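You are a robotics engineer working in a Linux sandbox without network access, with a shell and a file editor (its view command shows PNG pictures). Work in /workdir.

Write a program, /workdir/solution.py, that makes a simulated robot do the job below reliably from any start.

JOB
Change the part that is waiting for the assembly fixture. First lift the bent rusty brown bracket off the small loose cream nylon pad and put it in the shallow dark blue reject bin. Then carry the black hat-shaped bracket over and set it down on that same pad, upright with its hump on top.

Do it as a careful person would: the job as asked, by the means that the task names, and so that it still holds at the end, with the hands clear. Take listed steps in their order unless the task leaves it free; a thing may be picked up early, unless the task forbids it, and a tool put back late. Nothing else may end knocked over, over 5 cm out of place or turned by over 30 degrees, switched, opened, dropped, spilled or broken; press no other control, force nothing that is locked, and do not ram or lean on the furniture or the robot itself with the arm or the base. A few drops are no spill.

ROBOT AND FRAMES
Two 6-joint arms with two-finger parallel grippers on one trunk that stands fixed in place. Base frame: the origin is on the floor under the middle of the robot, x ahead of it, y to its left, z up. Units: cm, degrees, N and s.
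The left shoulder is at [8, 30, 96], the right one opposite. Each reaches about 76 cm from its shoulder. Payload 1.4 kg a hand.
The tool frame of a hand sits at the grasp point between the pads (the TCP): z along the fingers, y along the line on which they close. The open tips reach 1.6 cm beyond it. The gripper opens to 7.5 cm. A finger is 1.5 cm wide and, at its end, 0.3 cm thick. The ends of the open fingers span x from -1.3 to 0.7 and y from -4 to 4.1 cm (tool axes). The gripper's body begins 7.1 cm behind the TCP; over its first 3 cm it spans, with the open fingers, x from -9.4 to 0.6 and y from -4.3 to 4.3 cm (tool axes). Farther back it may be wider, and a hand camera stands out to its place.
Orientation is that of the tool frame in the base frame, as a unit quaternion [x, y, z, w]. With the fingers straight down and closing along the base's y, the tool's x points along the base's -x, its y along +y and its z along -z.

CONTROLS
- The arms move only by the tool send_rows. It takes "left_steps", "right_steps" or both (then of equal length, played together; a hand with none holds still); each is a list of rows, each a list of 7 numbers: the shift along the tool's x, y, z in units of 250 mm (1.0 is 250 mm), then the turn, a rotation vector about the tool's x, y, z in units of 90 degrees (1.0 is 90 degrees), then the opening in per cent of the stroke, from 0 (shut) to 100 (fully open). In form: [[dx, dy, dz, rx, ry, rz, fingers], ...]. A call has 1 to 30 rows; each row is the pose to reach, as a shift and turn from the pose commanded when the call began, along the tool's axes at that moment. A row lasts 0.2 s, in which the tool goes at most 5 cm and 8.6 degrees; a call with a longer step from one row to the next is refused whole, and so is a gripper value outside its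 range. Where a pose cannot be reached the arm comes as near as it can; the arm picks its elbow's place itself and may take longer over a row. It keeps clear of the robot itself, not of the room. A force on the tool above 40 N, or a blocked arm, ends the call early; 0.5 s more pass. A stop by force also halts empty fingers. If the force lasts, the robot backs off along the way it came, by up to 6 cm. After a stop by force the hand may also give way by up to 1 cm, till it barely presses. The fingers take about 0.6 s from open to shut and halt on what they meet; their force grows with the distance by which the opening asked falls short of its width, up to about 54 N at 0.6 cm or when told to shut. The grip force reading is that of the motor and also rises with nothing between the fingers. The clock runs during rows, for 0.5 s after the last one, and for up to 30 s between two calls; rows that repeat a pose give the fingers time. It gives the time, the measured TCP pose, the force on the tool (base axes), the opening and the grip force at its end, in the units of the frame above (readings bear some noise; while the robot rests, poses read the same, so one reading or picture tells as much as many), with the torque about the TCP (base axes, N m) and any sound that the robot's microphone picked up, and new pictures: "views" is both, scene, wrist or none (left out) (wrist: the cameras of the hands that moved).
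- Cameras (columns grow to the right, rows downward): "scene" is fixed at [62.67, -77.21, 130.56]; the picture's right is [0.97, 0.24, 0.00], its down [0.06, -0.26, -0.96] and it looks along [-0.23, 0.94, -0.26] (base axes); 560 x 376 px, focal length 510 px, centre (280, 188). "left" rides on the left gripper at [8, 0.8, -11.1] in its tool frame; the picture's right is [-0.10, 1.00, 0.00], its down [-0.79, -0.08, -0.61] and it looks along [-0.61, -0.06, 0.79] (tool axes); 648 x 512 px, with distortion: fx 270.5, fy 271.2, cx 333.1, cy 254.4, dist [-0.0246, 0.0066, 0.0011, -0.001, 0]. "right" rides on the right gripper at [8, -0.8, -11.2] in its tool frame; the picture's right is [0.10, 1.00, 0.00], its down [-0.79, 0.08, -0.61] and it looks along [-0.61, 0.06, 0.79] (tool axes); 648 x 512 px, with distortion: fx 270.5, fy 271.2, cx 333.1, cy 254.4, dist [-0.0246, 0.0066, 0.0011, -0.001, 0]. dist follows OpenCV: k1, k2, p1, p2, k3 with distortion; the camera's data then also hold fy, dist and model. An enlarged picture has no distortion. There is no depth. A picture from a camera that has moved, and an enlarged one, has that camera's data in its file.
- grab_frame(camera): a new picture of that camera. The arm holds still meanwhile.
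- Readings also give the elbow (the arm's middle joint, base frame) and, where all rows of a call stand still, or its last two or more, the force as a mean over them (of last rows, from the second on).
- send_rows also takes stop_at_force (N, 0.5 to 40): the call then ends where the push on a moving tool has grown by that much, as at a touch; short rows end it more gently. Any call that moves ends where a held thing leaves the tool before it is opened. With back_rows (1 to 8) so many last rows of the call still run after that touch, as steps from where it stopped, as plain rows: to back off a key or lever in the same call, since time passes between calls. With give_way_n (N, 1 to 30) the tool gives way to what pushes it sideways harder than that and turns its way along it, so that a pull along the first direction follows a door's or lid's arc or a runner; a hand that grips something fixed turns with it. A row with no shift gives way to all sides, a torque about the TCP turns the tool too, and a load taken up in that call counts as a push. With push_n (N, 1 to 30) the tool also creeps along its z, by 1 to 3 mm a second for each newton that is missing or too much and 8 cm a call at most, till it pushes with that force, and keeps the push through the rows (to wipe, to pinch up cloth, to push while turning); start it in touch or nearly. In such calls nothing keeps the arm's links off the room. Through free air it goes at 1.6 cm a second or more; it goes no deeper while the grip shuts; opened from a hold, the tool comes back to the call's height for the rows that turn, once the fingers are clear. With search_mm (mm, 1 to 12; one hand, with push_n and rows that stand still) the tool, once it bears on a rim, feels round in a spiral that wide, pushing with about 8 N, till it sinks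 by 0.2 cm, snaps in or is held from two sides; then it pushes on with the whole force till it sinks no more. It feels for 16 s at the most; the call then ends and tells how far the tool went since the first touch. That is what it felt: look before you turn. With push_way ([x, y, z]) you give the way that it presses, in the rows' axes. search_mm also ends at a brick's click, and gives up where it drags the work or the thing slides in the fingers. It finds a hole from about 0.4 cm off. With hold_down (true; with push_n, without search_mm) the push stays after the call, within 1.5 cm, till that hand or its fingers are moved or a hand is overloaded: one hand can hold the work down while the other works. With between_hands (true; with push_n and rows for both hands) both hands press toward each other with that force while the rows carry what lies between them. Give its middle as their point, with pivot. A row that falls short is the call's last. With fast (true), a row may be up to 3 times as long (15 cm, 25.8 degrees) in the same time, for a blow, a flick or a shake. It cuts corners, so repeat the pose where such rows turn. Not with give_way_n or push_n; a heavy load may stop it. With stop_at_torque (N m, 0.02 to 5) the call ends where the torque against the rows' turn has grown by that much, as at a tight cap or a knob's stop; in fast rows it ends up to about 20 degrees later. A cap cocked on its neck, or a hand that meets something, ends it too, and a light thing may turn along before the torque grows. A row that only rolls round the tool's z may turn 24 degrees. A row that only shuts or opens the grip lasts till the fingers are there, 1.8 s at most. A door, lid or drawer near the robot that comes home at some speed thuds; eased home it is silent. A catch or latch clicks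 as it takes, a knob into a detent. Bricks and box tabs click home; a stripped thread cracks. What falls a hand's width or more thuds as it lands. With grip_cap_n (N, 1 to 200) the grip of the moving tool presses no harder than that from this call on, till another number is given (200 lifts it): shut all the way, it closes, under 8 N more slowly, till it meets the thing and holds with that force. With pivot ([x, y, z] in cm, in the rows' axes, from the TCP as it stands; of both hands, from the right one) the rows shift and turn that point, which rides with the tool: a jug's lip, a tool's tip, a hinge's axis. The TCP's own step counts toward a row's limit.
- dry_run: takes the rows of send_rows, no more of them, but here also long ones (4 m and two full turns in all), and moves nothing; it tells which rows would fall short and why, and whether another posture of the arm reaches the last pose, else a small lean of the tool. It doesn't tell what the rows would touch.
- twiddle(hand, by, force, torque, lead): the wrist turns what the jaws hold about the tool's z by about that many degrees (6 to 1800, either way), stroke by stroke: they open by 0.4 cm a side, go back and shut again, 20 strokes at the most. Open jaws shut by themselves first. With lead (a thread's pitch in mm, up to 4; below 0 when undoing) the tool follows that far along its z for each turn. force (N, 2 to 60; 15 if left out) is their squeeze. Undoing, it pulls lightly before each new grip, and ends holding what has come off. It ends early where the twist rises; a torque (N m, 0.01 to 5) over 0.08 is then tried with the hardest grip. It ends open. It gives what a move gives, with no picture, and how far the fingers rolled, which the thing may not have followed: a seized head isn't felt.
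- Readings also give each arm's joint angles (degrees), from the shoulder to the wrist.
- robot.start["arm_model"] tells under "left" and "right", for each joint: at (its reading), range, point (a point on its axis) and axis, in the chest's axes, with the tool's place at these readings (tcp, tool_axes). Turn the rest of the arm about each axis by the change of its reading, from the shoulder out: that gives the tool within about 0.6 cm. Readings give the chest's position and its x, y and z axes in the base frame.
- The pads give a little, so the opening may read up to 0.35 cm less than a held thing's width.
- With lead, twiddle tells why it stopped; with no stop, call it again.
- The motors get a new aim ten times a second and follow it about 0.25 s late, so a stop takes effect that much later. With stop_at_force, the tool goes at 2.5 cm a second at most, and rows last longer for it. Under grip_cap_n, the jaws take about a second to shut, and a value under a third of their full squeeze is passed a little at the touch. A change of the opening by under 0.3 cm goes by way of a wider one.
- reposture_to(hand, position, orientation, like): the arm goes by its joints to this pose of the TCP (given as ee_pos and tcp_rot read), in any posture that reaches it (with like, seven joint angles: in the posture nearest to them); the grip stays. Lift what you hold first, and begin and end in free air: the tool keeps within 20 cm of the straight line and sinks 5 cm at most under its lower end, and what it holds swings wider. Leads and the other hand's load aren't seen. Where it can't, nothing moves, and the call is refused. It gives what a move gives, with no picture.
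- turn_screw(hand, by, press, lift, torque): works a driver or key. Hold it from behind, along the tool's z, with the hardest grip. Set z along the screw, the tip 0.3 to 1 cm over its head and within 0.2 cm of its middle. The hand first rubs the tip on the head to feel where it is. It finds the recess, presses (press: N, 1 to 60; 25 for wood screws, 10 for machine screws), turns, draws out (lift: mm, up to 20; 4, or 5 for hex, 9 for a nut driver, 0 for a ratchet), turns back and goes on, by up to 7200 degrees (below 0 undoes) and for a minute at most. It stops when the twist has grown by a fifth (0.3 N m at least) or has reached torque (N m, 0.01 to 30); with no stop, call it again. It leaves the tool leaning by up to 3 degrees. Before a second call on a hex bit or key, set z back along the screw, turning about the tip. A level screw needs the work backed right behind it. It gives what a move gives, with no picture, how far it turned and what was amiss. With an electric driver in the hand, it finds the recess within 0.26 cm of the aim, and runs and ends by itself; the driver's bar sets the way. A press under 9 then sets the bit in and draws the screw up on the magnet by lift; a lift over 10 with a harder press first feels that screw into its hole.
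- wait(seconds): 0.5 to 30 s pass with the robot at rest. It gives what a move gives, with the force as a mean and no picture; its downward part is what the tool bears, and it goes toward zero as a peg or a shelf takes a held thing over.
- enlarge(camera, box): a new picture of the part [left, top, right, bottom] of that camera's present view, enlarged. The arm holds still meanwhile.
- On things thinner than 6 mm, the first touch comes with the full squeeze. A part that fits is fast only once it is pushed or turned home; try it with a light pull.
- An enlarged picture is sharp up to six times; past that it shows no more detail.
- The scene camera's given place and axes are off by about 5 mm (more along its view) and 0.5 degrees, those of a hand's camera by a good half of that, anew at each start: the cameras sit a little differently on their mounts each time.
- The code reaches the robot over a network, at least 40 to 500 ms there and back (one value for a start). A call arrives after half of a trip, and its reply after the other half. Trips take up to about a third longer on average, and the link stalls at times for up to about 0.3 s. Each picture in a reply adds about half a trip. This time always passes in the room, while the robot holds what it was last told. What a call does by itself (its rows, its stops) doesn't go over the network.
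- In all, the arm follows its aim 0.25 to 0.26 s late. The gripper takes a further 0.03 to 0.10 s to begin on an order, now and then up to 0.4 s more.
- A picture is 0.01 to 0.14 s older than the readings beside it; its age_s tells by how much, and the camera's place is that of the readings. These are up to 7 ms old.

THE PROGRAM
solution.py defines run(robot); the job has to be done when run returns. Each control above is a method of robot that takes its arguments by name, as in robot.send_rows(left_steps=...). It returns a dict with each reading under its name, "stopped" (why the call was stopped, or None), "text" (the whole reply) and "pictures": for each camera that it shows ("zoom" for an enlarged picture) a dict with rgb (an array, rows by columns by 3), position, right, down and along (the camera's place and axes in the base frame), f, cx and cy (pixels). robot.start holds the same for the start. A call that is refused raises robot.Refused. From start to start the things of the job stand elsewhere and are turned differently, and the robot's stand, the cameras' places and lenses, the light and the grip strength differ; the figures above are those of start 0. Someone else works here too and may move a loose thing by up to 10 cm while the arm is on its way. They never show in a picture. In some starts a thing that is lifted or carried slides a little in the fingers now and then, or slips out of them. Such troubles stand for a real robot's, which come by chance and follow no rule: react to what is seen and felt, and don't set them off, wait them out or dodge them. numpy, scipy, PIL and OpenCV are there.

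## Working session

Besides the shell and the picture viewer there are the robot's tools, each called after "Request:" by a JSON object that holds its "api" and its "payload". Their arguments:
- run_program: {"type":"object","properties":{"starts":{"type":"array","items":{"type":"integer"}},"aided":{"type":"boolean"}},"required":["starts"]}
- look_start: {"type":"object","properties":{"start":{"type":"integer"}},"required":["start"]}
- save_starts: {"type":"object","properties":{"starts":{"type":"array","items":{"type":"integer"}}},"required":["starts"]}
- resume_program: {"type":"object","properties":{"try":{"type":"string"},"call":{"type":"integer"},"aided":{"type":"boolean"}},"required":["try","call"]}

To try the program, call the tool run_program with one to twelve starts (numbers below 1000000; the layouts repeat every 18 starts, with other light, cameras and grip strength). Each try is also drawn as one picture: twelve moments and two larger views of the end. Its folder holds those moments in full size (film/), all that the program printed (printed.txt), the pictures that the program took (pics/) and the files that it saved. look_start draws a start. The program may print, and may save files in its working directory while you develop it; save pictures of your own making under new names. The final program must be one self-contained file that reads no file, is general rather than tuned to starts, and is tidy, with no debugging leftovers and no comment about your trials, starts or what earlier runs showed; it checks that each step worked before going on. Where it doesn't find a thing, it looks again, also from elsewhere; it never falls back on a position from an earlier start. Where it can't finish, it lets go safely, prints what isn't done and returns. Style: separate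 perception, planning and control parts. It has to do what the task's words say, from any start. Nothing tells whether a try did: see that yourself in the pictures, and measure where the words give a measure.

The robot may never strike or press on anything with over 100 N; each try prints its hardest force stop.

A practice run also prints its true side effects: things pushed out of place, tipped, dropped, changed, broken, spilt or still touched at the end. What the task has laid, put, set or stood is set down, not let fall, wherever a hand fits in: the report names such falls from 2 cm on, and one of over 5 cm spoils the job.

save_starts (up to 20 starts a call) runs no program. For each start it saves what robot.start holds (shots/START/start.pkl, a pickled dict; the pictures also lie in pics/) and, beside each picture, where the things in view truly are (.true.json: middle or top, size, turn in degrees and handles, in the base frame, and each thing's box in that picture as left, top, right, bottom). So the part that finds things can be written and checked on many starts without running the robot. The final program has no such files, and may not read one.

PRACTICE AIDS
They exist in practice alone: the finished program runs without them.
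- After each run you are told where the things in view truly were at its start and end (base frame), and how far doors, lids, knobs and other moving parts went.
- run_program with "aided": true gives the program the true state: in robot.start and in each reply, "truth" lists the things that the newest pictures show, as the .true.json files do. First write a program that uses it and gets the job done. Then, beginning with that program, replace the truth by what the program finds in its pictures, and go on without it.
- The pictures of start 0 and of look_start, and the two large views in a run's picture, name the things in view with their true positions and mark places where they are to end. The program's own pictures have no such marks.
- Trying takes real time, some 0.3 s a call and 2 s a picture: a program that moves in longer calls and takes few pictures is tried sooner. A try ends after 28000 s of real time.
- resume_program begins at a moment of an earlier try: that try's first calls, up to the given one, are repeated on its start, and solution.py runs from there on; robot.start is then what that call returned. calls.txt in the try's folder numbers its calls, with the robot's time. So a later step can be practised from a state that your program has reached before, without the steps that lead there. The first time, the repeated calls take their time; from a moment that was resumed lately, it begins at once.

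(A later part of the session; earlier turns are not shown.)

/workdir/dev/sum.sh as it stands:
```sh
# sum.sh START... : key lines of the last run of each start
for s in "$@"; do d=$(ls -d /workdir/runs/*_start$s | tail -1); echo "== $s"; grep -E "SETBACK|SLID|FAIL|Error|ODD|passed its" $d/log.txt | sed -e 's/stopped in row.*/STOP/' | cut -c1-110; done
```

```bash
cd /workdir; cat dev/p1_geometry.py dev/p2_fit.py
```

```text
"""Swap the part on the nylon pad: rusty bracket into the reject bin, hat bracket onto the pad.

The file has five parts: geometry and models, perception, planning, control and the job.
Lengths are in cm and angles in degrees; a pose is a 4 x 4 matrix, in the base frame unless named otherwise.
"""
from collections import namedtuple
from copy import copy
from functools import lru_cache
from itertools import product

import cv2
import numpy as np
from scipy.spatial import ConvexHull
from scipy.spatial.transform import Rotation

# ======================================================================================
# Geometry and models
# ======================================================================================

TABLE_Z = 90.0
STROKE = 7.5
BRACKET_WIDTH, BRACKET_HEIGHT, SHEET = 4.36, 2.2, 0.25
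PAD_LENGTH, PAD_WIDTH, PAD_HEIGHT = 6.0, 4.6, 1.4
BIN_LENGTH, BIN_WIDTH, BIN_HEIGHT = 33.0, 21.0, 10.0
BIN_FLOOR, BIN_LIP, BIN_TAPER = 0.3, 0.83, 1.25
CAMERA_PLACE = (8.0, 0.0, -11.1)
UP = np.array([0.0, 0.0, 1.0])
SIDES = ("left", "right")


def unit(v):
    return v / np.maximum(np.linalg.norm(v, axis=-1, keepdims=True), 1e-9)


def pose(rotation, position):
    result = np.eye(4)
    result[:3, :3], result[:3, 3] = rotation, position
    return result


def shift(x=0.0, y=0.0, z=0.0):
    return pose(np.eye(3), (x, y, z))


def turn(axis, angle):
    return pose(Rotation.from_euler(axis, angle, degrees=True).as_matrix(), 0)


def raised(frame, height):
    return shift(z=height) @ frame


def inverse(frame):
    return np.linalg.inv(frame)


def apply(frame, points):
    """Points (n x 3) moved by one pose or by each of a stack of poses."""
    return np.asarray(points) @ np.swapaxes(frame[..., :3, :3], -1, -2) + frame[..., None, :3, 3]


def offset(start, end):
    """The shift and the rotation vector, in base axes, that lead from one pose to another."""
    spin = Rotation.from_matrix(end[:3, :3] @ start[:3, :3].T).as_rotvec(degrees=True)
    return np.concatenate([end[:3, 3] - start[:3, 3], spin])


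def displaced(start, by):
    spin = Rotation.from_rotvec(by[3:], degrees=True).as_matrix()
    return pose(spin @ start[:3, :3], start[:3, 3] + by[:3])


def swung(frame, start, end, about):
    """The pose turned about a point by the least turn that takes one direction to another."""
    spin = Rotation.from_quat([*np.cross(unit(start), unit(end)), 1 + unit(start) @ unit(end)]).as_matrix()
    return pose(spin, about - spin @ about) @ frame


def separation(a, b):
    """Distance and angle between two poses."""
    between = offset(a, b)
    return np.linalg.norm(between[:3]), np.linalg.norm(between[3:])


def level_distance(a, b):
    return np.linalg.norm(a[..., :2, 3] - b[..., :2, 3], axis=-1)


def tilt(frame):
    return np.degrees(np.arccos(np.clip(frame[..., 2, 2], -1, 1)))


class Shape:
    """A rigid body made of convex solids, with points along its edges.

    Blunt edges show only where they form the outline. `face` is the solid whose outline stands out
    in a picture, if that is not the body itself.
    """

    def __init__(self, solids, edges=(), spacing=0.3, blunt=(), face=None):
        self.solids = [np.asarray(solid, float) for solid in solids]
        self.corners = np.concatenate(self.solids)
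        self.radius = np.linalg.norm(self.corners, axis=1).max()
        self.face = face or self
        hulls = [np.unique(ConvexHull(solid).equations.round(5), axis=0) for solid in self.solids]
        most = max(len(planes) for planes in hulls)
        self.planes = np.array([np.resize(planes, (most, 4)) for planes in hulls])
        points, tangents, sharp = [], [], []
        for index, (a, b) in enumerate(np.asarray([*edges, *blunt], float)):
            count = max(1, round(np.linalg.norm(b - a) / spacing))
            points += [a + (b - a) * (k + 0.5) / count for k in range(count)]
            tangents += [unit(b - a)] * count
            sharp += [index < len(edges)] * count
        self.points, self.tangents, self.sharp = np.array(points), np.array(tangents), np.array(sharp)

    def plane_heights(self, points):
        flat = self.planes.reshape(-1, 4)
        return (points @ flat[:, :3].T + flat[:, 3]).reshape(points.shape[:-1] + self.planes.shape[:2])

    def distance(self, points):
        """A lower bound on the distance of each point from the body; negative inside it."""
        return self.plane_heights(points).max(-1).min(-1)

    def blocks(self, eye, points):
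        """Whether the line from the eye to each point passes through the body."""
        first, last = self.plane_heights(eye) + 0.015, self.plane_heights(points) + 0.015
        drop = np.where(first == last, 1e-9, first - last)
        enter = np.where(drop > 0, first / drop, 0).max(-1)
        leave = np.where(drop < 0, first / drop, 1).min(-1)
        return (np.maximum(enter, 0) < np.minimum(leave, 1)).any(-1)


def loop(corners):
    return list(zip(corners, np.roll(corners, 1, axis=0)))


def box(xs, ys, zs):
    return list(product(xs, ys, zs))


def rounded(half_x, half_y, z, radius=0.0):
    """The corners of a level rectangle, rounded off if a radius is given."""
    arc = np.radians([0, 30, 60, 90] if radius else [0])
    quarter = np.column_stack([half_x + radius * (np.cos(arc) - 1), half_y + radius * (np.sin(arc) - 1),
                               np.full(len(arc), z)])
    return np.concatenate([quarter, quarter[::-1] * (-1, 1, 1), quarter * (-1, -1, 1), quarter[::-1] * (1, -1, 1)])


def bracket_shape(raised, nuts):
    """Sheet folded to a hat: x along it, y across, z to the hump.

    The tip of the +x flange is bent up by `raised`; `nuts` are the x of its weld nuts.
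    """
    low, high = (SHEET - BRACKET_HEIGHT) / 2, 0.955
    middle = np.array([(-4.5, low), (-2.52, low), (-2.06, high), (2.06, high), (2.52, low), (4.5, low + raised)])
    normals = unit(np.diff(middle, axis=0)) @ [[0, 1], [-1, 0]]
    before, after = normals[[0, 0, 1, 2, 3, 4]], normals[[0, 1, 2, 3, 4, 4]]
    mitre = (before + after) / (1 + (before * after).sum(1, keepdims=True)) * SHEET / 2
    profile = np.concatenate([middle + mitre, (middle - mitre)[::-1]])
    ends = [np.insert(profile, 1, y, axis=1) for y in (BRACKET_WIDTH / 2, -BRACKET_WIDTH / 2)]
    solids = [[end[i] for end in ends for i in (k, k + 1, 10 - k, 11 - k)] for k in range(5)]
    edges = loop(ends[0]) + loop(ends[1]) + list(zip(*ends))
    for x in nuts:
        base = np.array([(x + 0.63 * np.cos(a), 0.63 * np.sin(a), low) for a in np.radians(range(0, 360, 60))])
        top = base + (0, 0, 0.52)
        solids.append([*base, *top])
        edges += loop(top)
    return Shape(solids, edges)


def pad_shape():
    """A block with its long side along x; its top is what stands out."""
    top = rounded(PAD_LENGTH / 2 - 0.03, PAD_WIDTH / 2 - 0.03, PAD_HEIGHT / 2 - 0.07)
    sole = rounded(PAD_LENGTH / 2 - 0.03, PAD_WIDTH / 2 - 0.03, -PAD_HEIGHT / 2)
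    face = Shape([[*(top + (0, 0, 0.016)), *(top - (0, 0, 0.016))]])
    return Shape([[*top, *sole]], loop(top) + loop(sole) + list(zip(top, sole)), 0.2, face=face)


def bin_walls(outer, top):
    """The four walls of the tub, up to a height above its middle, where they stand out by `outer`."""
    foot = -BIN_HEIGHT / 2
    rings = [rounded(BIN_WIDTH / 2 + wider, BIN_LENGTH / 2 + wider, z)
             for wider, z in ((outer, top), (-0.4, top), (-BIN_TAPER - 0.3, foot), (-BIN_TAPER - 0.4, foot))]
    return [[ring[corner] for ring in rings for corner in (k - 1, k)] for k in range(4)]


def bin_shape():
    """A tapered tub with a lip round its rim; its long side lies along y."""
    def ring(wider, z, radius):
        return rounded(BIN_WIDTH / 2 + wider, BIN_LENGTH / 2 + wider, z, radius)
    rim, under = ring(BIN_LIP, 4.66, 2.0), ring(BIN_LIP, 4.3, 2.0)
    neck, sole = ring(0.0, 4.3, 1.0), ring(-BIN_TAPER, -BIN_HEIGHT / 2, 1.0)
    mouth, floor = ring(-0.2, 4.75, 1.0), ring(-1.4, -4.4, 0.0)
    outside = loop(rim) + loop(under) + loop(sole) + list(zip(neck, sole))
    return Shape(bin_walls(-0.3, 4.3), loop(mouth) + loop(floor), 1.0, outside, Shape([[*rim, *under], [*neck, *sole]]))


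def mirrored(points, gap):
    """Points of one finger, with y counted outward from its pad, placed on both fingers."""
    return [(np.asarray(points, float) + (0, gap / 2, 0)) * (1, sign, 1) for sign in (1, -1)]


def finger_shape(gap, margin=0.0):
    """Both fingers in the tool frame, thickened by `margin`; the edges are their outline in the hand camera."""
    def section(near, far, thickness, z):
        return [(near + margin, -margin, z), (near + margin, thickness + margin, z),
                (far - margin, 0.7 * thickness + margin, z), (far - margin, -margin, z)]
    tip, knee = section(0.6, -0.68, 0.2, 1.6 + margin), section(0.78, -2.8, 0.64, -1.34)
    root, base = section(0.79, -4.6, 2.03, -4.7), section(0.6, -6.0, 2.4, -7.1)
    edges = [(tip[0], tip[1]), (tip[0], tip[3]), (tip[1], knee[1]), (tip[3], knee[3]), (knee[1], root[1])]
    solids = [solid for part in (tip + knee, knee + root, root + base) for solid in mirrored(part, gap)]
    return Shape(solids, [], 0.12, np.concatenate(mirrored(edges, gap)))


@lru_cache
def hand_points(gap):
    """Points over the outside of a hand, in the tool frame: fingers, slide, barrel and camera."""
    def line(a, b, count):
        return list(np.linspace(a, b, count))
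    finger = (line((0.6, 0.2, 1.6), (0.8, 0.65, -1.3), 3) + line((0.8, 1.1, -2.4), (0.8, 2.0, -4.7), 3)
              + line((-0.7, 0.2, 1.6), (-4.6, 1.2, -4.7), 5) + line((0.8, 2.45, -6.0), (-9.0, 2.45, -6.0), 7)
              + line((0.8, 2.45, -7.4), (-9.0, 2.45, -7.4), 7) + [(0.6, -0.3, 1.6), (-0.7, -0.3, 1.6)])
    slide = (line((0.6, -4.3, -8.0), (0.6, 4.3, -8.0), 5) + line((0.6, -4.3, -10.0), (0.6, 4.3, -10.0), 5)
             + box((-9.4, -4.4), (-4.3, 4.3), (-7.1, -10.0)))
    barrel = [(2.9 * np.cos(a) - 4.4, 2.9 * np.sin(a), z) for a in np.radians(range(0, 360, 60)) for z in (-13, -17)]
    camera = box((7.2, 9.9), (-1.9, 1.9), (-10.6, -13.2)) + box((1.5, 3, 4.5, 6), (-0.9, 0.9), [-11.6])
    return np.concatenate([*mirrored(finger, gap), slide, barrel, camera])


# ======================================================================================
# Perception
# ======================================================================================

Sighting = namedtuple("Sighting", "pose support seen detail", defaults=(0.0, 0.0, 0.0))
CERTAIN, CLEAR, PLAUSIBLE = 0.8, 0.68, 0.5


def shown(found, support=PLAUSIBLE, seen=0.3):
    return found.support > support and found.seen > seen


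def near(found, poses):
    return any(level_distance(found.pose, other) < 4 for other in poses)


class View:
    """An undistorted picture together with its camera."""

    def __init__(self, picture, frame=None, blur=0.9):
        self.focal = np.array([picture["f"], picture.get("fy", picture["f"])], float)
        self.centre = np.array([picture["cx"], picture["cy"]], float) - 0.5
        rgb = np.ascontiguousarray(picture["rgb"], np.float32)
        if "dist" in picture:
            lens = np.diag([*self.focal, 1.0])
            lens[:2, 2] = self.centre
            rgb = cv2.undistort(rgb, lens, np.asarray(picture["dist"], float))
        self.rgb = cv2.GaussianBlur(rgb, (0, 0), blur)
        self.size = np.array(rgb.shape[1::-1])
        self.frame = camera_frame(picture) if frame is None else frame

    @property
    def eye(self):
        return self.frame[:3, 3]

    def project(self, points):
        local = (np.asarray(points) - self.eye) @ self.frame[:3, :3]
        return local[..., :2] / np.maximum(local[..., 2:], 0.5) * self.focal + self.centre

    def ray(self, pixel):
        """Direction through a pixel, scaled to a depth of one."""
        return self.frame[:3, :3] @ np.append((np.asarray(pixel) - self.centre) / self.focal, 1)

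    def depth(self, point):
        return max((point - self.eye) @ self.frame[:3, 2], 0.5)

    def scale(self, point):
        """Pixels per cm at a point."""
        return self.focal[0] / self.depth(point)

    def shows(self, pixels, border=2):
        return ((pixels >= border) & (pixels < self.size - 1 - border)).all(-1)

    def colours(self, pixels):
        return cv2.remap(self.rgb, pixels.astype(np.float32), None, cv2.INTER_LINEAR,
                         borderMode=cv2.BORDER_REPLICATE)

    def facing(self, point, scale, half):
        """A small square view from the same eye straight at a point, with `scale` pixels per cm there."""
        sight = point - self.eye
        frame, focal = swung(self.frame, self.frame[:3, 2], sight, self.eye), scale * np.linalg.norm(sight)
        rays = np.dstack(np.meshgrid(np.arange(-half, half + 1), np.arange(-half, half + 1), focal))
        soft = copy(self)
        soft.rgb = cv2.GaussianBlur(self.rgb, (0, 0), np.clip(0.4 * self.focal[0] / focal - 0.4, 0.1, 5))
        rgb = soft.colours(self.project(apply(frame, rays)))
        return View({"rgb": rgb, "f": focal, "cx": half + 0.5, "cy": half + 0.5}, frame, 0.7)


def camera_frame(picture):
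    axes = np.column_stack([picture["right"], picture["down"], picture["along"]])
    return pose(Rotation.from_matrix(axes).as_matrix(), picture["position"])


def visible_edges(view, shape, frame, blockers=(), border=2):
    """The edge points that a view shows: places, pixels, picture normals and which lie on the outline.

    On the outline the normal points into the body.
    """
    eye = apply(inverse(frame), [view.eye])[0]
    keep = ~shape.blocks(eye, shape.points)
    points = apply(frame, shape.points)
    keep &= view.shows(view.project(points), border)
    for other, place in blockers:
        local = apply(inverse(place), np.vstack([view.eye, points]))
        keep &= ~other.blocks(local[0], local[1:])
    local, tangents, points = shape.points[keep], shape.tangents[keep], points[keep]
    aside = unit(np.cross(tangents, local - eye))
    ahead, behind = (shape.face.blocks(eye, eye + 4 * (local + step * aside - eye)) for step in (0.06, -0.005))
    back, fore = (shape.face.blocks(eye, eye + 4 * (local + step * aside - eye)) for step in (-0.06, 0.005))
    aside[back & ~fore] *= -1
    pixels = view.project(points)
    along = unit(view.project(points + 0.05 * tangents @ frame[:3, :3].T) - pixels)
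    inward = view.project(points + 0.05 * aside @ frame[:3, :3].T) - pixels
    normals = unit(inward - along * (inward * along).sum(1, keepdims=True))
    outline = (ahead & ~behind) | (back & ~fore)
    shown = outline | shape.sharp[keep]
    return points[shown], pixels[shown], normals[shown], outline[shown]


def edge_candidates(view, pixels, normals, outline, reach, cue):
    """Along each normal: where the picture has edges (pixels from the point) and how marked they are (0 to 1)."""
    steps = np.arange(-reach - 2, reach + 3.0)
    lines = pixels[:, None] + normals[:, None] * steps[:, None]
    along = (normals[:, ::-1] * (1, -1))[:, None]
    colour = np.mean([view.colours(lines + k * along) for k in (-3, -1.5, 0, 1.5, 3)], axis=0)
    change = (colour[:, 2:] - colour[:, :-2]) / 2
    size = np.linalg.norm(change, axis=-1)
    before, here, after = size[:, :-2], size[:, 1:-1], size[:, 2:]
    peak = (here > before) & (here >= after)
    places = steps[2:-2] + peak * (after - before) / np.maximum(2 * (2 * here - before - after), 1e-6)
    relative = (change / (colour[:, 1:-1] + 25))[:, 1:-1]
    contrast = relative.mean(-1) ** 2 + 16 * relative.var(-1)
    strength = peak * contrast / (contrast + 0.03 ** 2)
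    likeness = cue(colour[outline])
    strength[outline] *= np.clip(0.3 + 2.5 * (likeness[:, 4:] - likeness[:, :-4]), 0.15, 1)
    return places, strength


def fit_edges(view, shape, guess, spread, cue, blockers=(), slack=0.25):
    """Refine a pose until the model's edges lie on the picture's.

    `spread` is how far each of the six coordinates may stray from the guess and `slack` how far (cm)
    an edge may be from where the guess puts it. The sighting tells which share of the outline
    is in view (seen), which share of that has an edge under it (support), and the same of all edges (detail).
    """
    frame, stiffness = guess, np.diag(1 / np.square(np.asarray(spread, float)))
    scale = view.scale(guess[:3, 3])
    finest = max(0.8, 0.025 * scale)
    for blur in np.geomspace(max(slack * scale, 2.0), finest, 7):
        points, pixels, normals, outline = visible_edges(view, shape, frame, blockers)
        if outline.sum() < 8:
            return Sighting(guess)
        places, strength = edge_candidates(view, pixels, normals, outline, int(3 * blur + 2), cue)
        slopes = np.stack([((view.project(points + 0.01 * axis) - pixels) * normals).sum(1) / 0.01
                           for axis in np.eye(3)], axis=1)
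        slopes = np.hstack([slopes, np.radians(np.cross(points - frame[:3, 3], slopes))])
        strayed, step = offset(guess, frame), np.zeros(6)
        for _ in range(6):
            weights = strength * np.exp(-0.5 * ((places - (slopes @ step)[:, None]) / blur) ** 2)
            total = weights.sum(1)
            targets = (weights * places).sum(1) / np.maximum(total, 1e-9)
            trust = total / (total + 0.3) * np.where(outline, 1.0, 0.5 * finest / blur) / blur ** 2
            step = np.linalg.solve((slopes.T * trust) @ slopes + stiffness,
                                   (slopes.T * trust) @ targets - stiffness @ strayed)
        frame = displaced(frame, step)
    matched = (strength * (np.abs(places - (slopes @ step)[:, None]) < 1.8 * finest)).max(1)
    whole = visible_edges(view, shape, frame, border=-np.inf)[3].sum()
    return Sighting(frame, matched[outline].mean(), outline.sum() / max(whole, 1), matched.mean())
```

```bash
cd /workdir; cat dev/p3_search.py; cat dev/t3.py
```

```text
def rustiness(rgb):
    return 10 * (rgb[..., 0] - rgb[..., 1]) / (rgb[..., 0] + rgb[..., 1] + 20)


def blueness(rgb):
    return 8 * (rgb[..., 2] - rgb[..., 0]) / (rgb[..., 2] + rgb[..., 0] + 20)


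def darkness(rgb):
    return -2.5 * np.log(rgb.max(-1) + 10)


def creaminess(rgb):
    return 2.5 * np.log(rgb[..., 1] + 10) + 12 * (rgb[..., 1] - rgb[..., 2]) / (rgb[..., 1] + rgb[..., 2] + 20)


# A kind of thing: its cue is the measure of colour that sets it off from the table, its rests are the
# ways it can lie, it looks the same again after a turn by its period, and its proof is the support
# that a sighting needs to tell it from the things round it.
Kind = namedtuple("Kind", "name shape cue rests period proof", defaults=((0,), 180, CLEAR))
BRACKET_RESTS = (0, 180, 90, -90)
RUSTY = Kind("rusty bracket", bracket_shape(1.1, [-3.6]), rustiness, BRACKET_RESTS, 360)
HAT = Kind("hat bracket", bracket_shape(0.0, [-3.6, 3.6]), darkness, BRACKET_RESTS, proof=CERTAIN)
PAD = Kind("pad", pad_shape(), creaminess, proof=CERTAIN)
BIN = Kind("reject bin", bin_shape(), blueness, proof=PLAUSIBLE)
BIN_WALLS = Shape(bin_walls(BIN_LIP, BIN_HEIGHT / 2))
PALM = Shape([box((-12, 1.2), (-7, 7), (-5, -20))])


def lowest(kind, frame):
    return apply(frame, kind.shape.corners)[..., 2].min(-1)


def resting(kind, frame, height=TABLE_Z):
    """The pose raised or lowered until the thing touches a level surface."""
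    return raised(frame, height - lowest(kind, frame))


def levelled(kind, frame, within):
    """The pose set exactly on the nearest of the thing's rests, if that is no more than `within` away."""
    up = max((frame[:3, :3] @ turn("x", rest)[2, :3] for rest in kind.rests), key=lambda axis: axis[2])
    return swung(frame, up, UP, frame[:3, 3]) if up[2] > np.cos(np.radians(within)) else frame


def likely_spots(view, kind, area, count, blockers=()):
    """The points of an area of the table where a patch of the thing's colour and size stands out most."""
    radius, height = kind.shape.radius, -lowest(kind, np.eye(4))
    grid = area + (0, 0, height + 0.4)
    grid = grid[view.shows(view.project(grid), 4)]
    for other, place in blockers:
        local = apply(inverse(place), np.vstack([view.eye, grid]))
        grid = grid[~other.blocks(local[0], local[1:])]
    if not len(grid):
        return []
    circle = np.array([(np.cos(a), np.sin(a), 0) for a in np.radians(range(0, 360, 20))])
    rise = (unit((grid - view.eye) * (1, 1, 0)) @ circle.T)[..., None] * (0, 0, height)
    inner = kind.cue(view.colours(view.project(grid[:, None] + 0.25 * radius * circle)))
    outer = kind.cue(view.colours(view.project(grid[:, None] + 1.2 * radius * circle + rise)))
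    score = np.clip(inner - np.percentile(outer, 65, axis=1)[:, None], -0.5, 2).mean(1)
    spots = []
    while len(spots) < count and score.max() > 0.25:
        spots.append(grid[score.argmax()])
        score[np.linalg.norm(grid - spots[-1], axis=1) < 1.1 * radius] = 0
    return spots


def match_outlines(view, kind, guesses, reach, blockers=()):
    """Swing each guess up to `reach` (cm) about the eye, and nearer or farther, to where its outline matches best.

    Gives (score, pose) for each, the best first. A match counts for less if only some sides have an edge.
    """
    middle, scale = guesses[0][:3, 3], 30 / kind.shape.radius
    slide = int(reach * scale) + 1
    patch = view.facing(middle, scale, slide + 50)
    down, across = np.gradient(kind.cue(patch.rgb))
    strength, direction = np.tanh(np.hypot(across, down) / 0.12), np.arctan2(down, across)
    responses = np.array([strength * np.maximum(np.cos(direction - k * np.pi / 8), 0) ** 6 for k in range(16)])
    windows = np.lib.stride_tricks.sliding_window_view(responses, (2 * slide + 1,) * 2, axis=(1, 2))
    stretches = np.exp(np.arange(-2, 3) * min(0.4 * reach / patch.depth(middle), 0.07))

    def scores(pixels, ways):
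        cells = np.clip(np.rint(pixels).astype(int) - slide, 0, windows.shape[1] - 1)
        quarters = [part.mean(0) for part in np.array_split(windows[ways, cells[:, 1], cells[:, 0]], 4)]
        return np.mean(quarters, axis=0) - 0.7 * np.std(quarters, axis=0)

    matches = []
    for guess in guesses:
        points, pixels, normals, outline = visible_edges(patch, kind.shape, guess, blockers)
        ways = np.rint(np.arctan2(normals[:, 1], normals[:, 0]) * 8 / np.pi).astype(int) % 16
        used = sorted(np.flatnonzero(outline & view.shows(view.project(points))), key=ways.__getitem__)
        if len(used) < 8:
            continue
        table = np.array([scores(patch.centre + (pixels[used] - patch.centre) / stretch, ways[used])
                          for stretch in stretches])
        size, row, column = np.unravel_index(table.argmax(), table.shape)
        farther = shift(*(middle - view.eye) * (stretches[size] - 1)) @ guess
        toward = patch.ray(patch.centre + (column - slide, row - slide))
        matches.append((table.max(), swung(farther, middle - view.eye, toward, view.eye)))
    return sorted(matches, key=lambda match: -match[0])


def best_of(sightings):
    return max(sightings, key=lambda sighting: sighting.support + sighting.detail + min(sighting.seen, 0.5))


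def best_fit(view, kind, guesses, reach, spread, blockers=(), tries=3):
    """The best supported sighting that any of the guesses leads to."""
    starts = [start for _, start in match_outlines(view, kind, guesses, reach, blockers)[:tries]]
    return best_of(fit_edges(view, kind.shape, start, spread, kind.cue, blockers, 0.045 * kind.shape.radius)
                   for start in [guesses[0], *starts])


def lying_at(kind, spot, step, rests):
    """Poses of a thing at a spot of the table: on each of the given rests, turned in steps."""
    attitudes = [turn("x", rest) for rest in rests]
    if kind is RUSTY and 0 in rests:
        attitudes.append(turn("y", -10))
    return [resting(kind, shift(*spot) @ turn("z", yaw) @ attitude)
            for attitude in attitudes for yaw in range(0, kind.period, step)]


def ranked_spots(view, kind, area, rests, blockers=()):
    """Likely spots in a wide picture, ordered by how well the thing's outline matches there."""
    ranked = []
    for spot in likely_spots(view, kind, area, 20, blockers):
        matches = match_outlines(view, kind, lying_at(kind, spot, 20, rests), 0.7 * kind.shape.radius)
        if matches:
            score, frame = matches[0]
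            sight = frame[:3, 3] - view.eye
            ranked.append((score, view.eye + sight * (resting(kind, frame)[2, 3] - view.eye[2]) / sight[2]))
    spots = []
    for _, spot in sorted(ranked, key=lambda item: -item[0]):
        if all(np.linalg.norm(spot - other) > 0.5 * kind.shape.radius for other in spots):
            spots.append(spot)
    return spots


def identify(view, kind, spot, rests, blockers=()):
    """Find how a thing lies near a spot, on one of the given rests."""
    sway = 10 if len(kind.rests) > 1 else 1
    spread, sightings = (1, 1, 1, sway, sway, 10), []
    for rest in rests:
        found = best_fit(view, kind, lying_at(kind, spot, 10, [rest]), 0.6 * kind.shape.radius, spread, blockers, 6)
        sightings += [found, track(view, kind, found.pose, 0.5, blockers, sway)]
    return best_of(sightings)


def track(view, kind, guess, reach, blockers=(), sway=5):
    """Find a thing that lies about as guessed, up to `reach` away."""
    lean = min(np.degrees(0.7 * reach / view.depth(guess[:3, 3])), 10)
    turns = [(0, 0, 0), (0, 0, -6), (0, 0, 6), (lean, 0, 0), (-lean, 0, 0), (0, lean, 0), (0, -lean, 0)]
    guesses = [displaced(guess, np.array((0, 0, 0, *angles))) for angles in turns]
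    return best_fit(view, kind, guesses, reach, (1, 1, 1, sway, sway, 6), blockers)


def finger_offset(view, gap):
    """Where a view in the tool frame shows the fingers, against where they should be; None if unclear."""
    fingers = Kind("fingers", finger_shape(gap), darkness)
    matches = match_outlines(view, fingers, [np.eye(4)], 0.6)
    starts = [shift(*start[:3, 3] + view.frame[:3, 2] * far) for _, start in matches for far in (0, -0.3, 0.3)]
    found = best_of(fit_edges(view, fingers.shape, start, (0.3, 0.3, 0.3, 0.05, 0.05, 0.05), darkness, slack=0.4)
                    for start in [np.eye(4), *starts])
    return found.pose if found.support > 0.5 else None
from t6 import *
np.set_printoptions(suppress=True,linewidth=200)
BT,PT=bin_target(),pad_target(); print(len(BT.poses),len(GRASPS))
def hl(T):
    e=Rotation.from_matrix((T@DOWN)[:3,:3]).as_euler('ZXY',degrees=True); return f'{T[:3,3].round(0)} h{e[0]:.0f} r{e[1]:.0f} l{-e[2]:.0f}'
def setup(i):
    st=pickle.load(open(f'shots/{i}/start.pkl','rb')); T=json.load(open(f'shots/{i}/pics/000_scene.true.json'))['things']
    b=Bench()
    for k in (BIN,RUSTY,PAD,HAT): b.poses[k]=true_pose(T,k)
    b.back=b.poses[PAD][0,3]+3
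    arms=[Arm(st,Tool(st,s)) for s in SIDES]
    for a in arms: a.tool.reading=home_pose(a)
    return b,arms
def simulate(b,arms,say=print):
    worst=9;n=0
    for part,tg in ((RUSTY,BT),(HAT,PT)):
        for k in range(4):
            t0=time.time(); p=plan_pick(arms,b,part,tg); n+=1
            if p is None: say('   NO PLAN',part.name); return 'noplan '+part.name
            a=arms[p[0]]; g,_,gp,op,_=choose_grasp(a,b,part,p[1]); T=b.poses[part]@g; t1=time.time()
            r0=route(a,b,backed_off(T,HOVER)); a.tool.gap=gp
            s=f'   {part.name[:3]} {a.tool.side[0]} {op} {hl(T)} sp{a.spare(T):.1f} rm{hand_room(b,T,part,op):.1f}'; worst=min(worst,hand_room(b,T,part,op))
            a.tool.reading=a.within_reach(raised(T,HOVER)); a.tool.held=part; a.tool.grip=g
            goal=choose_goal(a,b,p[1]); P=placed(b,goal); T=P@g
            r=route(a,b,raised(T,HOVER)); worst=min(worst,hand_room(b,T,part,op))
            if r is None or r0 is None: say(s,hl(T),'NO ROUTE',r0 is None); return 'noroute'
            top=r[0]; ml=0
            say(s,f'-> {goal.base and goal.base.name[-3:]} {hl(T)} sp{a.spare(T):.1f} rm{hand_room(b,T,part,op):.1f}/{part_room(b,P,part):.1f} tilt{tilt(P):.0f} c{goal[2]:.1f} top{top[2,3]:.0f} l{ml:.0f} legs{len(r)} t{t1-t0:.1f}/{time.time()-t1:.1f}')
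            b.poses[part]=b.grounded(part,P,30); a.tool.held=None; a.tool.reading=a.within_reach(raised(T,HOVER))
            if route(a,b,home_pose(a)) is None: say('   NO WAY HOME'); return 'nohome'
            a.tool.reading=home_pose(a)
            if goal.base: break
        else: return 'loop'
    return f'ok n{n} room{worst:.1f}'
if __name__=='__main__':
    for i in map(int,sys.argv[1:]) if sys.argv[1:] else range(18):
        print(i); simulate(*setup(i))
```

```bash
cd /workdir; (time python3 dev/t3.py) 2>&1 | cut -c1-190; ls runs | tail -15
```

```text
35932 198
0
   rus l 6.2 [58. 15. 93.] h-0 r-11 l28 sp3.8 rm3.3 -> bin [51. 53. 93.] h83 r0 l28 sp2.8 rm3.3/3.9 tilt0 c1.4 top107 l0 legs3 t0.8/0.1
   hat l 6.2 [54. -9. 92.] h-26 r0 l44 sp2.1 rm3.1 -> pad [57. 15. 94.] h-46 r0 l44 sp7.6 rm2.7/0.1 tilt0 c1.8 top99 l0 legs5 t0.1/0.1
1
   rus l 6.2 [58. 13. 93.] h-0 r-11 l28 sp3.4 rm2.9 -> bin [50. 46. 93.] h90 r0 l28 sp3.6 rm3.3/3.9 tilt0 c1.4 top107 l0 legs3 t0.7/0.1
   hat l 6.4 [57.  2. 92.] h-10 r0 l40 sp3.5 rm3.7 -> pad [57. 13. 93.] h-24 r0 l40 sp7.5 rm2.7/0.1 tilt0 c1.5 top99 l0 legs3 t0.1/0.0
2
   rus r 6.2 [ 62. -13.  93.] h-0 r-11 l44 sp3.3 rm2.6 -> bin [51.  7. 95.] h83 r-19 l31 sp2.3 rm1.6/4.5 tilt22 c5.2 top106 l0 legs3 t3.5/0.1
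   hat r 6.4 [ 50. -20.  92.] h58 r0 l40 sp7.4 rm3.7 -> pad [ 62. -14.  93.] h36 r0 l40 sp2.6 rm2.8/0.1 tilt0 c1.4 top99 l0 legs3 t0.1/0.0
3
   rus r 6.2 [ 67. -17.  93.] h-0 r-11 l48 sp2.0 rm2.5 -> None [ 53. -13.  93.] h-30 r0 l36 sp5.6 rm2.6/2.9 tilt12 c7.7 top99 l0 legs3 t2.3/0.0
   rus l 6.2 [ 53. -13.  92.] h-30 r0 l48 sp2.3 rm2.1 -> bin [58. 18. 94.] h-9 r-0 l24 sp1.2 rm2.6/3.6 tilt24 c2.8 top105 l0 legs3 t2.8/0.1
   hat r 6.2 [ 57. -24.  92.] h1 r0 l48 sp11.3 rm2.1 -> pad [ 67. -18.  94.] h34 r0 l48 sp1.7 rm3.5/0.1 tilt0 c3.0 top99 l0 legs3 t0.7/0.0
4
   rus l 6.2 [57. -5. 93.] h-0 r-11 l44 sp1.9 rm2.8 -> bin [50. 28. 93.] h77 r0 l32 sp3.2 rm4.3/4.3 tilt12 c1.7 top107 l0 legs3 t0.4/0.1
   hat r 6.4 [ 51. -32.  92.] h-68 r0 l40 sp4.8 rm3.7 -> pad [57. -6. 93.] h32 r0 l40 sp4.9 rm3.0/0.1 tilt0 c1.7 top101 l0 legs3 t0.1/0.0
5
   rus r 7.5 [53. -8. 93.] h0 r8 l28 sp6.0 rm2.7 -> bin [45. 11. 93.] h7 r9 l28 sp1.1 rm1.5/3.7 tilt10 c4.7 top106 l0 legs3 t4.1/0.1
   hat r 6.4 [ 42. -17.  92.] h84 r0 l40 sp4.7 rm3.7 -> pad [52. -8. 93.] h32 r0 l40 sp9.8 rm3.0/0.1 tilt0 c1.7 top99 l0 legs3 t0.1/0.0
6
   rus l 6.2 [52. -6. 93.] h-0 r-11 l36 sp2.1 rm4.2 -> bin [45. 33. 93.] h77 r0 l24 sp4.3 rm4.0/4.3 tilt12 c1.6 top107 l0 legs3 t1.0/0.2
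   hat r 6.4 [ 41. -25.  92.] h-55 r0 l40 sp4.7 rm3.7 -> pad [52. -6. 93.] h-32 r0 l40 sp2.8 rm3.0/0.1 tilt0 c1.4 top99 l0 legs3 t0.1/0.0
7
   rus r 7.5 [ 57. -11.  93.] h0 r8 l40 sp7.5 rm1.7 -> None [46. -9. 93.] h-17 r9 l28 sp7.3 rm5.0/3.8 tilt16 c4.9 top107 l0 legs3 t5.1/0.1
   rus l 6.2 [46. -8. 93.] h-14 r0 l32 sp2.2 rm3.2 -> bin [49. 14. 93.] h48 r0 l20 sp3.6 rm2.5/3.6 tilt12 c1.9 top107 l0 legs3 t1.2/0.1
   hat r 6.4 [ 50. -32.  92.] h23 r0 l40 sp9.4 rm3.7 -> pad [ 57. -10.  93.] h36 r0 l40 sp6.1 rm2.5/0.1 tilt0 c1.4 top103 l0 legs3 t0.1/0.0
8
   rus l 7.5 [57. -1. 93.] h-0 r8 l48 sp1.8 rm0.9 -> bin [49. 16. 93.] h-93 r9 l36 sp3.8 rm2.7/3.5 tilt16 c2.5 top107 l0 legs3 t3.5/0.1
   hat r 6.4 [ 50. -17.  92.] h-55 r0 l40 sp4.1 rm3.7 -> pad [58. -1. 93.] h44 r0 l40 sp2.5 rm2.4/0.1 tilt0 c2.2 top105 l0 legs3 t0.1/0.1
9
   rus r 6.2 [62. -4. 93.] h-0 r-11 l48 sp0.9 rm2.5 -> None [52.  3. 93.] h60 r0 l36 sp3.0 rm5.7/5.4 tilt12 c3.8 top99 l0 legs3 t3.5/0.0
   rus l 6.4 [52.  4. 92.] h-30 r0 l24 sp2.5 rm4.2 -> bin [50. 31. 92.] h-71 r0 l24 sp4.3 rm3.3/5.4 tilt0 c1.4 top106 l0 legs3 t0.5/0.1
   hat r 6.4 [ 64. -28.  92.] h-0 r0 l44 sp6.2 rm2.6 -> pad [62. -5. 93.] h28 r0 l44 sp2.2 rm4.0/0.1 tilt0 c1.7 top99 l0 legs5 t0.1/0.1
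10
   rus l 7.5 [52.  8. 93.] h0 r8 l32 sp4.6 rm2.7 -> bin [42. 32. 93.] h-9 r9 l20 sp10.7 rm2.6/3.5 tilt16 c2.0 top107 l0 legs3 t0.7/0.1
   hat l 6.4 [41. -3. 92.] h-79 r0 l40 sp8.4 rm3.7 -> pad [52.  9. 93.] h32 r0 l40 sp4.5 rm3.0/0.1 tilt0 c1.7 top99 l0 legs3 t0.1/0.0
11
   rus l 6.2 [57.  1. 93.] h-0 r-11 l36 sp1.9 rm4.2 -> bin [47. 29. 93.] h-69 r0 l24 sp4.8 rm3.5/3.9 tilt12 c1.6 top107 l0 legs3 t0.5/0.1
   hat r 6.4 [ 48. -13.  92.] h-62 r0 l40 sp2.4 rm3.7 -> pad [57. -0. 93.] h32 r0 l40 sp2.6 rm3.0/0.1 tilt0 c1.7 top99 l0 legs3 t0.1/0.0
12
   rus r 6.2 [ 53. -21.  93.] h-0 r-11 l28 sp7.4 rm3.3 -> bin [46. 12. 93.] h80 r0 l40 sp1.8 rm2.7/3.9 tilt12 c2.1 top107 l0 legs3 t1.5/0.1
   hat r 6.4 [ 42. -43.  92.] h-27 r0 l36 sp11.2 rm3.8 -> pad [ 52. -21.  93.] h-24 r0 l36 sp8.4 rm2.8/0.1 tilt0 c1.1 top99 l0 legs3 t0.2/0.0
13
   rus r 6.2 [62. -7. 93.] h-0 r-11 l44 sp0.9 rm1.9 -> None [51.  2. 92.] h-0 r0 l44 sp5.7 rm3.2/2.6 tilt0 c3.8 top99 l0 legs3 t2.8/0.0
   rus l 6.2 [52.  2. 93.] h-0 r0 l28 sp2.2 rm3.2 -> bin [54. 26. 93.] h-74 r0 l28 sp2.8 rm4.3/4.3 tilt0 c1.4 top106 l0 legs3 t0.5/0.2
   hat r 6.2 [ 52. -10.  92.] h37 r0 l44 sp10.6 rm3.1 -> pad [62. -8. 94.] h42 r0 l44 sp2.3 rm3.1/0.1 tilt0 c1.6 top99 l0 legs3 t0.1/0.0
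14
   rus l 6.2 [53.  5. 93.] h-0 r-11 l28 sp4.9 rm3.3 -> bin [46. 47. 93.] h101 r0 l28 sp3.5 rm3.7/4.3 tilt0 c1.4 top111 l0 legs3 t1.3/0.2
   hat l 6.4 [ 42. -11.  92.] h-3 r0 l36 sp2.7 rm3.8 -> pad [52.  5. 93.] h-24 r0 l36 sp7.0 rm2.8/0.1 tilt0 c1.4 top99 l0 legs3 t0.1/0.0
15
   rus l 6.2 [57.  2. 93.] h-0 r-11 l36 sp2.5 rm1.8 -> bin [47. 26. 93.] h-63 r0 l24 sp6.0 rm3.3/3.9 tilt12 c1.6 top107 l0 legs3 t0.6/0.1
   hat r 6.2 [ 52. -25.  92.] h-7 r0 l44 sp10.6 rm3.1 -> pad [58.  1. 94.] h50 r0 l44 sp2.8 rm2.8/0.1 tilt0 c2.0 top99 l0 legs5 t0.1/0.1
16
   rus l 6.2 [52. -7. 93.] h0 r-11 l40 sp2.8 rm4.2 -> bin [44. 17. 93.] h-64 r0 l28 sp7.2 rm3.3/3.9 tilt12 c1.6 top107 l0 legs3 t0.9/0.1
   hat r 6.4 [ 36. -20.  92.] h-14 r0 l36 sp8.3 rm3.8 -> pad [52. -7. 93.] h-24 r0 l36 sp3.9 rm2.8/0.1 tilt0 c1.3 top99 l0 legs3 t0.1/0.0
17
   rus r 6.2 [ 67. -16.  93.] h-0 r-11 l48 sp1.8 rm2.5 -> None [ 53. -11.  93.] h75 r0 l36 sp4.3 rm5.7/6.5 tilt12 c6.0 top99 l0 legs3 t2.2/0.0
   rus l 6.4 [ 53. -11.  92.] h-15 r0 l44 sp1.0 rm2.7 -> bin [58. 12. 92.] h-74 r0 l44 sp2.1 rm3.0/4.4 tilt0 c1.9 top106 l0 legs3 t0.7/0.1
   hat r 6.4 [ 60. -30.  92.] h-67 r0 l44 sp1.2 rm2.6 -> pad [ 67. -17.  93.] h20 r0 l44 sp1.2 rm4.0/0.1 tilt0 c2.9 top99 l0 legs3 t0.8/0.0

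real	0m49.165s
user	0m48.900s
sys	0m0.304s
015_start7
016_start198
016_start199
016_start201
016_start203
016_start204
016_start206
016_start207
016_start213
016_start214
016_start215
017_start199
017_start206
017_start215
017_start4
```

```bash
cd /workdir; cat dev/exp.py; for s in 199 4; do echo == $s; grep -n -E " mv [lr] 3 " runs/017_start$s/log.txt | sed -e 's/  */ /g' | cut -c1-120 | head -36; done
```

```text
def _run(robot):
    job=Job(robot); job.survey(); b=job.bench
    allg=list(GRASPS)
    for n in range(14):
        part=(RUSTY,HAT)[n%2]
        GRASPS[:]=[g for g in allg if (g.opening==6.0)==(part is RUSTY)]
        try:
            for h in job.hands: h.arm.snags.clear()
            t=table_target(b,part)
            t=t._replace(costs=t.costs+np.abs(level_distance(t.poses,b.poses[part])-10)/5)
            plan=plan_pick(job.arms,b,part,t)
            if not plan: _log('NOPLAN'); continue
            h=job.use(job.hands[plan[0]])
            cap=200 if n%4<2 else 22
            h.send([h.tool.reading],grip_cap_n=cap); _log('CAP',cap)
            job.pick(part,plan[1]); h.lift(4); h.check_hold()
            job.place(plan[1])
        except Setback:
            try: job.recover(part)
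            except Setback: pass
            if job.hand.tool.held: job.place(table_target(b,part))
== 199
1:[1 1s] mv l 3 [ 23.8 46.1 105. ] h1 r4 l5 err [-0.1 -0.1 -0.2] 1 gap 7.5 F [2. 2. 0.] 
5:[5 10s] mv r 3 [ 24.5 -30. 105. ] h0 r-0 l12 err [-0. -0.1 0.4] 1 gap 7.5 F [ 2. -1. 2.] 
22:[18 28s] mv l 3 [58. 12.8 95.6] h-1 r-11 l28 err [-0.1 0. -0.1] 1 gap 6.01 F [ 9. -3. 2.] 
38:[31 47s] mv l 3 [47.1 11.9 95.4] h0 r1 l29 err [-0. -0. 0.1] 0 gap 4.54 F [-1. 1. 0.] 
40:[33 48s] mv l 3 [47.1 11.9 94.9] h0 r1 l29 err [ 0. -0. 0.2] 0 gap 4.54 F [0. 1. 1.] 
41:[34 50s] mv l 3 [47.2 11.8 94.5] h0 r1 l29 err [ 0. -0. -0.1] 0 gap 4.54 F [0. 1. 1.] 
42:[35 51s] mv l 3 [47.2 11.8 93.9] h0 r1 l29 err [-0.1 0. 0. ] 0 gap 4.54 F [0. 1. 1.] 
43:[36 52s] mv l 3 [47.1 11.8 93.4] h0 r1 l29 err [-0. 0. 0.1] 0 gap 4.54 F [-1. 1. 1.] 
44:[37 54s] mv l 3 [47.1 11.8 92.9] h0 r1 l29 err [ 0.1 -0. 0. ] 0 gap 4.54 F [-0. -0. 1.] 
45:[38 55s] mv l 3 [47.1 11.8 92.4] h0 r1 l29 err [ 0.1 -0.1 0.5] 0 gap 4.52 F [ 2. -1. 5.] 
46:[39 56s] mv l 3 [47.3 11.8 92.3] h0 r1 l30 err [ 0.4 -0.1 0.5] 1 gap 4.52 F [ 3. -2. 7.] 
47:[40 58s] mv l 3 [47.6 11.7 93.8] h0 r1 l31 err [ 0. 0. -0.9] 0 gap 4.52 F [-3. 2. -0.] 
48:[41 59s] mv l 3 [47.6 11.7 92.9] h0 r1 l31 err [0. 0. 0.] 0 gap 6.03 F [-0. 1. 0.] 
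72:[55 82s] mv l 3 [ 57.7 1.4 102.9] h-10 r-2 l46 err [0. 0. 0.2] 0 gap 6.4 F [ 6. -4. 3.] 
73:[56 84s] mv l 3 [ 57.7 1.5 105. ] h-10 r-2 l48 err [-0. 0. 0.1] 0 gap 6.4 F [ 8. -5. 4.] 
91:[67 105s] mv l 3 [47.7 11.7 92.6] h0 r0 l24 err [ 0. -0. 0.3] 0 gap 5.99 F [-2. 0. 1.] 
102:[76 118s] mv l 3 [47.1 1.9 97.5] h0 r0 l24 err [-0.1 0. -0.7] 1 gap 4.95 F [-6. 5. -6.] 
107:[80 122s] mv l 3 [47.2 1.9 93.8] h1 r1 l24 err [-0. -0. -0.] 0 gap 4.95 F [ 6. -4. 0.] 
108:[81 123s] mv l 3 [47.1 1.9 93.2] h0 r0 l24 err [-0. -0. -0.] 0 gap 4.95 F [ 6. -5. 2.] 
109:[82 125s] mv l 3 [47.1 1.9 92.6] h0 r0 l24 err [ 0. -0. 0.1] 0 gap 4.95 F [ 5. -3. 0.] 
110:[83 126s] mv l 3 [47.2 1.9 92.2] h0 r0 l24 err [ 0.1 -0.1 0.5] 1 gap 4.95 F [10. -7. 3.] 
111:[84 127s] mv l 3 [47.3 1.8 92.1] h0 r0 l24 err [-0. -0. 0.5] 0 gap 4.95 F [ 8. -5. 4.] 
112:[85 129s] mv l 3 [47.3 1.8 93.5] h0 r-0 l25 err [-0.1 0.1 -0.8] 0 gap 4.95 F [-1. 2. -3.] 
113:[86 130s] mv l 3 [47.1 1.9 92.8] h0 r0 l24 err [ 0. -0. 0.] 0 gap 6.55 F [-0. 1. -2.] 
121:[91 138s] mv l 3 [57.7 2.3 96.8] h-8 r-1 l38 err [0. 0.1 0.1] 1 gap 6.34 F [-14. 8. -4.] 
148:[110 169s] mv l 3 [47.5 13.9 94.1] h-0 r-0 l36 err [-0.1 -0. 0.1] 0 gap 4.37 F [ 0. -0. 1.] 
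149:[111 171s] mv l 3 [47.5 13.9 93.6] h-0 r-0 l36 err [ 0. -0. -0.] 0 gap 4.37 F [ 0. -1. 2.] 
150:[112 172s] mv l 3 [47.5 13.9 93. ] h-0 r-0 l36 err [-0. 0. 0.] 0 gap 4.37 F [-1. 0. 2.] 
151:[113 173s] mv l 3 [47.4 13.9 92.5] h-0 r-0 l36 err [ 0. -0. 0.] 0 gap 4.37 F [-1. -1. 1.] 
152:[114 174s] mv l 3 [47.5 13.9 91.9] h-0 r-1 l36 err [0.1 0. 0.1] 0 gap 4.37 F [-0. -0. 1.] 
153:[115 176s] mv l 3 [47.5 13.9 91.5] h-0 r-1 l36 err [ 0.3 -0.1 0.5] 1 gap 4.37 F [-1. 0. 4.] 
154:[116 177s] mv l 3 [47.8 13.8 91.5] h-0 r-1 l37 err [ 0.3 -0.1 0.5] 1 gap 4.37 F [-0. -0. 6.] 
155:[117 178s] mv l 3 [48.1 13.7 92.9] h-0 r-1 l38 err [-0. 0. -0.8] 0 gap 4.37 F [-4. 0. -3.] 
156:[118 180s] mv l 3 [48.1 13.7 92.1] h-0 r-1 l38 err [-0.1 0.1 -0.1] 0 gap 5.88 F [-4. 1. 1.] 
173:[129 204s] mv r 3 [47. 1.7 94.7] h-0 r-0 l36 err [0.2 0.1 0.2] 1 gap 6.01 F [4. 4. 0.] 
178:[132 208s] mv r 3 [46.9 2. 92.5] h0 r0 l36 err [0. 0. 0.2] 0 gap 6.01 F [-0. -1. 0.] 
== 4
28:[24 41s] mv r 3 [56.6 -5.6 95.8] h-1 r-12 l41 err [0.1 0. 0.3] 0 gap 5.99 F [-6. -4. -1.] 
42:[36 57s] mv r 3 [ 56.1 -6.5 103.3] h-3 r-10 l45 err [-0.1 -0.1 -0.1] 0 gap 6.4 F [-3. -2. -3.] 
43:[37 58s] mv r 3 [ 55.9 -6.6 105. ] h-3 r-9 l47 err [ 0.1 0.1 -0.3] 1 gap 6.4 F [-1. -0. -3.] 
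67:[55 97s] mv r 3 [ 50.7 -32.2 91.9] h-68 r0 l40 err [-0.1 0. -0.1] 0 gap 6.4 F [-8. -2. -0.] 
77:[63 108s] mv r 3 [ 49.4 -22. 96.7] h-60 r0 l40 err [-0. -0.1 0.4] 1 gap 4.32 F [3. 0. 1.] 
82:[67 113s] mv r 3 [ 49.6 -22.2 93.9] h-60 r1 l40 err [ 0.2 -0.2 0.3] 0 gap 4.32 F [0. 1. 1.] 
83:[68 114s] mv r 3 [ 49.8 -22.4 93.6] h-60 r1 l40 err [-0.1 -0. -0.2] 0 gap 4.32 F [-1. 0. 1.] 
84:[69 115s] mv r 3 [ 49.7 -22.4 92.9] h-60 r1 l40 err [ 0. -0. 0.] 0 gap 4.32 F [0. 0. 0.] 
85:[70 116s] mv r 3 [ 49.7 -22.4 92.4] h-60 r1 l40 err [0. 0. 0.1] 0 gap 4.32 F [0. 1. 2.] 
86:[71 118s] mv r 3 [ 49.8 -22.4 91.9] h-60 r1 l40 err [0. 0. 0.5] 0 gap 4.32 F [3. 2. 4.] 
87:[72 119s] mv r 3 [ 49.8 -22.4 91.9] h-59 r1 l40 err [ 0. -0. 0.4] 0 gap 4.32 F [3. 3. 6.] 
88:[73 120s] mv r 3 [ 49.8 -22.4 93.2] h-59 r1 l40 err [ 0. 0. -0.9] 0 gap 4.32 F [-2. -2. -0.] 
89:[74 121s] mv r 3 [ 49.8 -22.4 92.3] h-59 r1 l40 err [0. 0. 0.] 0 gap 5.83 F [-2. -0. 0.] 
99:[81 134s] mv l 3 [ 24.4 30.3 107.4] h-0 r0 l16 err [ 0. -0.1 -0.2] 0 gap 5.99 F [-1. 1. -4.] 
107:[86 145s] mv l 3 [ 54.7 -3.3 104.6] h-9 r-17 l37 err [-0.4 -0.2 0. ] 1 gap 5.99 F [ 4. -4. -0.] 
117:[92 153s] mv l 3 [54.6 -4. 96.1] h-7 r-15 l32 err [-0. 0.2 -0.3] 0 gap 5.99 F [-8. 6. -3.] 
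119:[94 156s] mv l 3 [54.5 -4.6 93.9] h-7 r-15 l32 err [ 0.2 -0.1 -0.1] 1 gap 5.99 F [-9. 7. -2.] 
136:[107 177s] mv l 3 [45.2 -2.7 94.7] h-1 r-0 l28 err [0. 0. 0.] 0 gap 4.64 F [ 7. -8. 1.] 
137:[108 178s] mv l 3 [45.3 -2.7 94.1] h-1 r-1 l29 err [0.1 0. 0.1] 0 gap 4.62 F [-2. 3. -1.] 
138:[109 180s] mv l 3 [45.3 -2.7 93.7] h-1 r-1 l29 err [ 0.2 -0.2 0.1] 0 gap 4.62 F [-5. 5. -3.] 
139:[110 182s] mv l 3 [45.5 -2.8 93.2] h-1 r-1 l29 err [ 0.1 -0.1 0.5] 0 gap 4.62 F [ 2. -2. 2.] 
140:[111 183s] mv l 3 [45.6 -2.9 93.2] h-1 r-1 l29 err [ 0.1 -0.1 0.5] 1 gap 4.62 F [-4. 5. 0.] 
141:[112 184s] mv l 3 [45.7 -3. 94.5] h-1 r-2 l30 err [-0.4 0.4 -0.7] 1 gap 4.62 F [-5. 5. -3.] 
142:[113 185s] mv l 3 [45.3 -2.6 93.8] h-1 r-1 l29 err [ 0. -0. 0.] 0 gap 6.1 F [-2. 2. 0.] 
152:[120 202s] mv r 3 [ 49.7 -22.1 104.9] h-60 r11 l36 err [0.2 0.1 0.2] 1 gap 6.43 F [-5. -2. -2.] 
162:[125 208s] mv r 3 [ 49.7 -22.1 94.3] h-60 r0 l32 err [ 0.1 -0.1 -0.2] 0 gap 6.43 F [-1. 0. -0.] 
176:[137 225s] mv r 3 [ 45.6 -30.2 96.8] h-61 r0 l32 err [-0.1 -0. 0.1] 0 gap 4.37 F [ 4. 1. -0.] 
179:[139 227s] mv r 3 [ 45.6 -30.2 97. ] h-60 r1 l30 err [-0.1 -0.1 0. ] 1 gap 4.37 F [-2. 0. -2.] 
181:[141 231s] mv r 3 [ 45.6 -30.2 94.1] h-60 r1 l30 err [-0. 0. -0.1] 0 gap 4.37 F [-2. 0. 0.] 
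183:[143 232s] mv r 3 [ 45.6 -30. 93.5] h-60 r1 l30 err [ 0. -0.1 0.2] 0 gap 4.37 F [-1. 0. -0.] 
184:[144 233s] mv r 3 [ 45.6 -30.2 93.2] h-60 r1 l30 err [ 0. -0. -0.1] 0 gap 4.37 F [0. 1. 1.] 
185:[145 234s] mv r 3 [ 45.6 -30.2 92.5] h-60 r1 l30 err [-0.1 0. -0. ] 0 gap 4.37 F [1. 1. 2.] 
186:[146 235s] mv r 3 [ 45.6 -30.2 92. ] h-60 r1 l30 err [ 0.1 0. -0. ] 0 gap 4.37 F [ 0. -0. 1.] 
187:[147 237s] mv r 3 [ 45.6 -30.2 91.4] h-60 r1 l30 err [-0. -0.1 0.3] 0 gap 4.37 F [3. 1. 4.] 
188:[148 238s] mv r 3 [ 45.6 -30.2 91.2] h-60 r1 l30 err [ 0.1 -0. 0.5] 0 gap 4.37 F [3. 1. 6.] 
189:[149 239s] mv r 3 [ 45.7 -30.3 91.1] h-60 r1 l30 err [ 0.1 -0.1 0.5] 1 gap 4.37 F [0. 1. 9.] 
```

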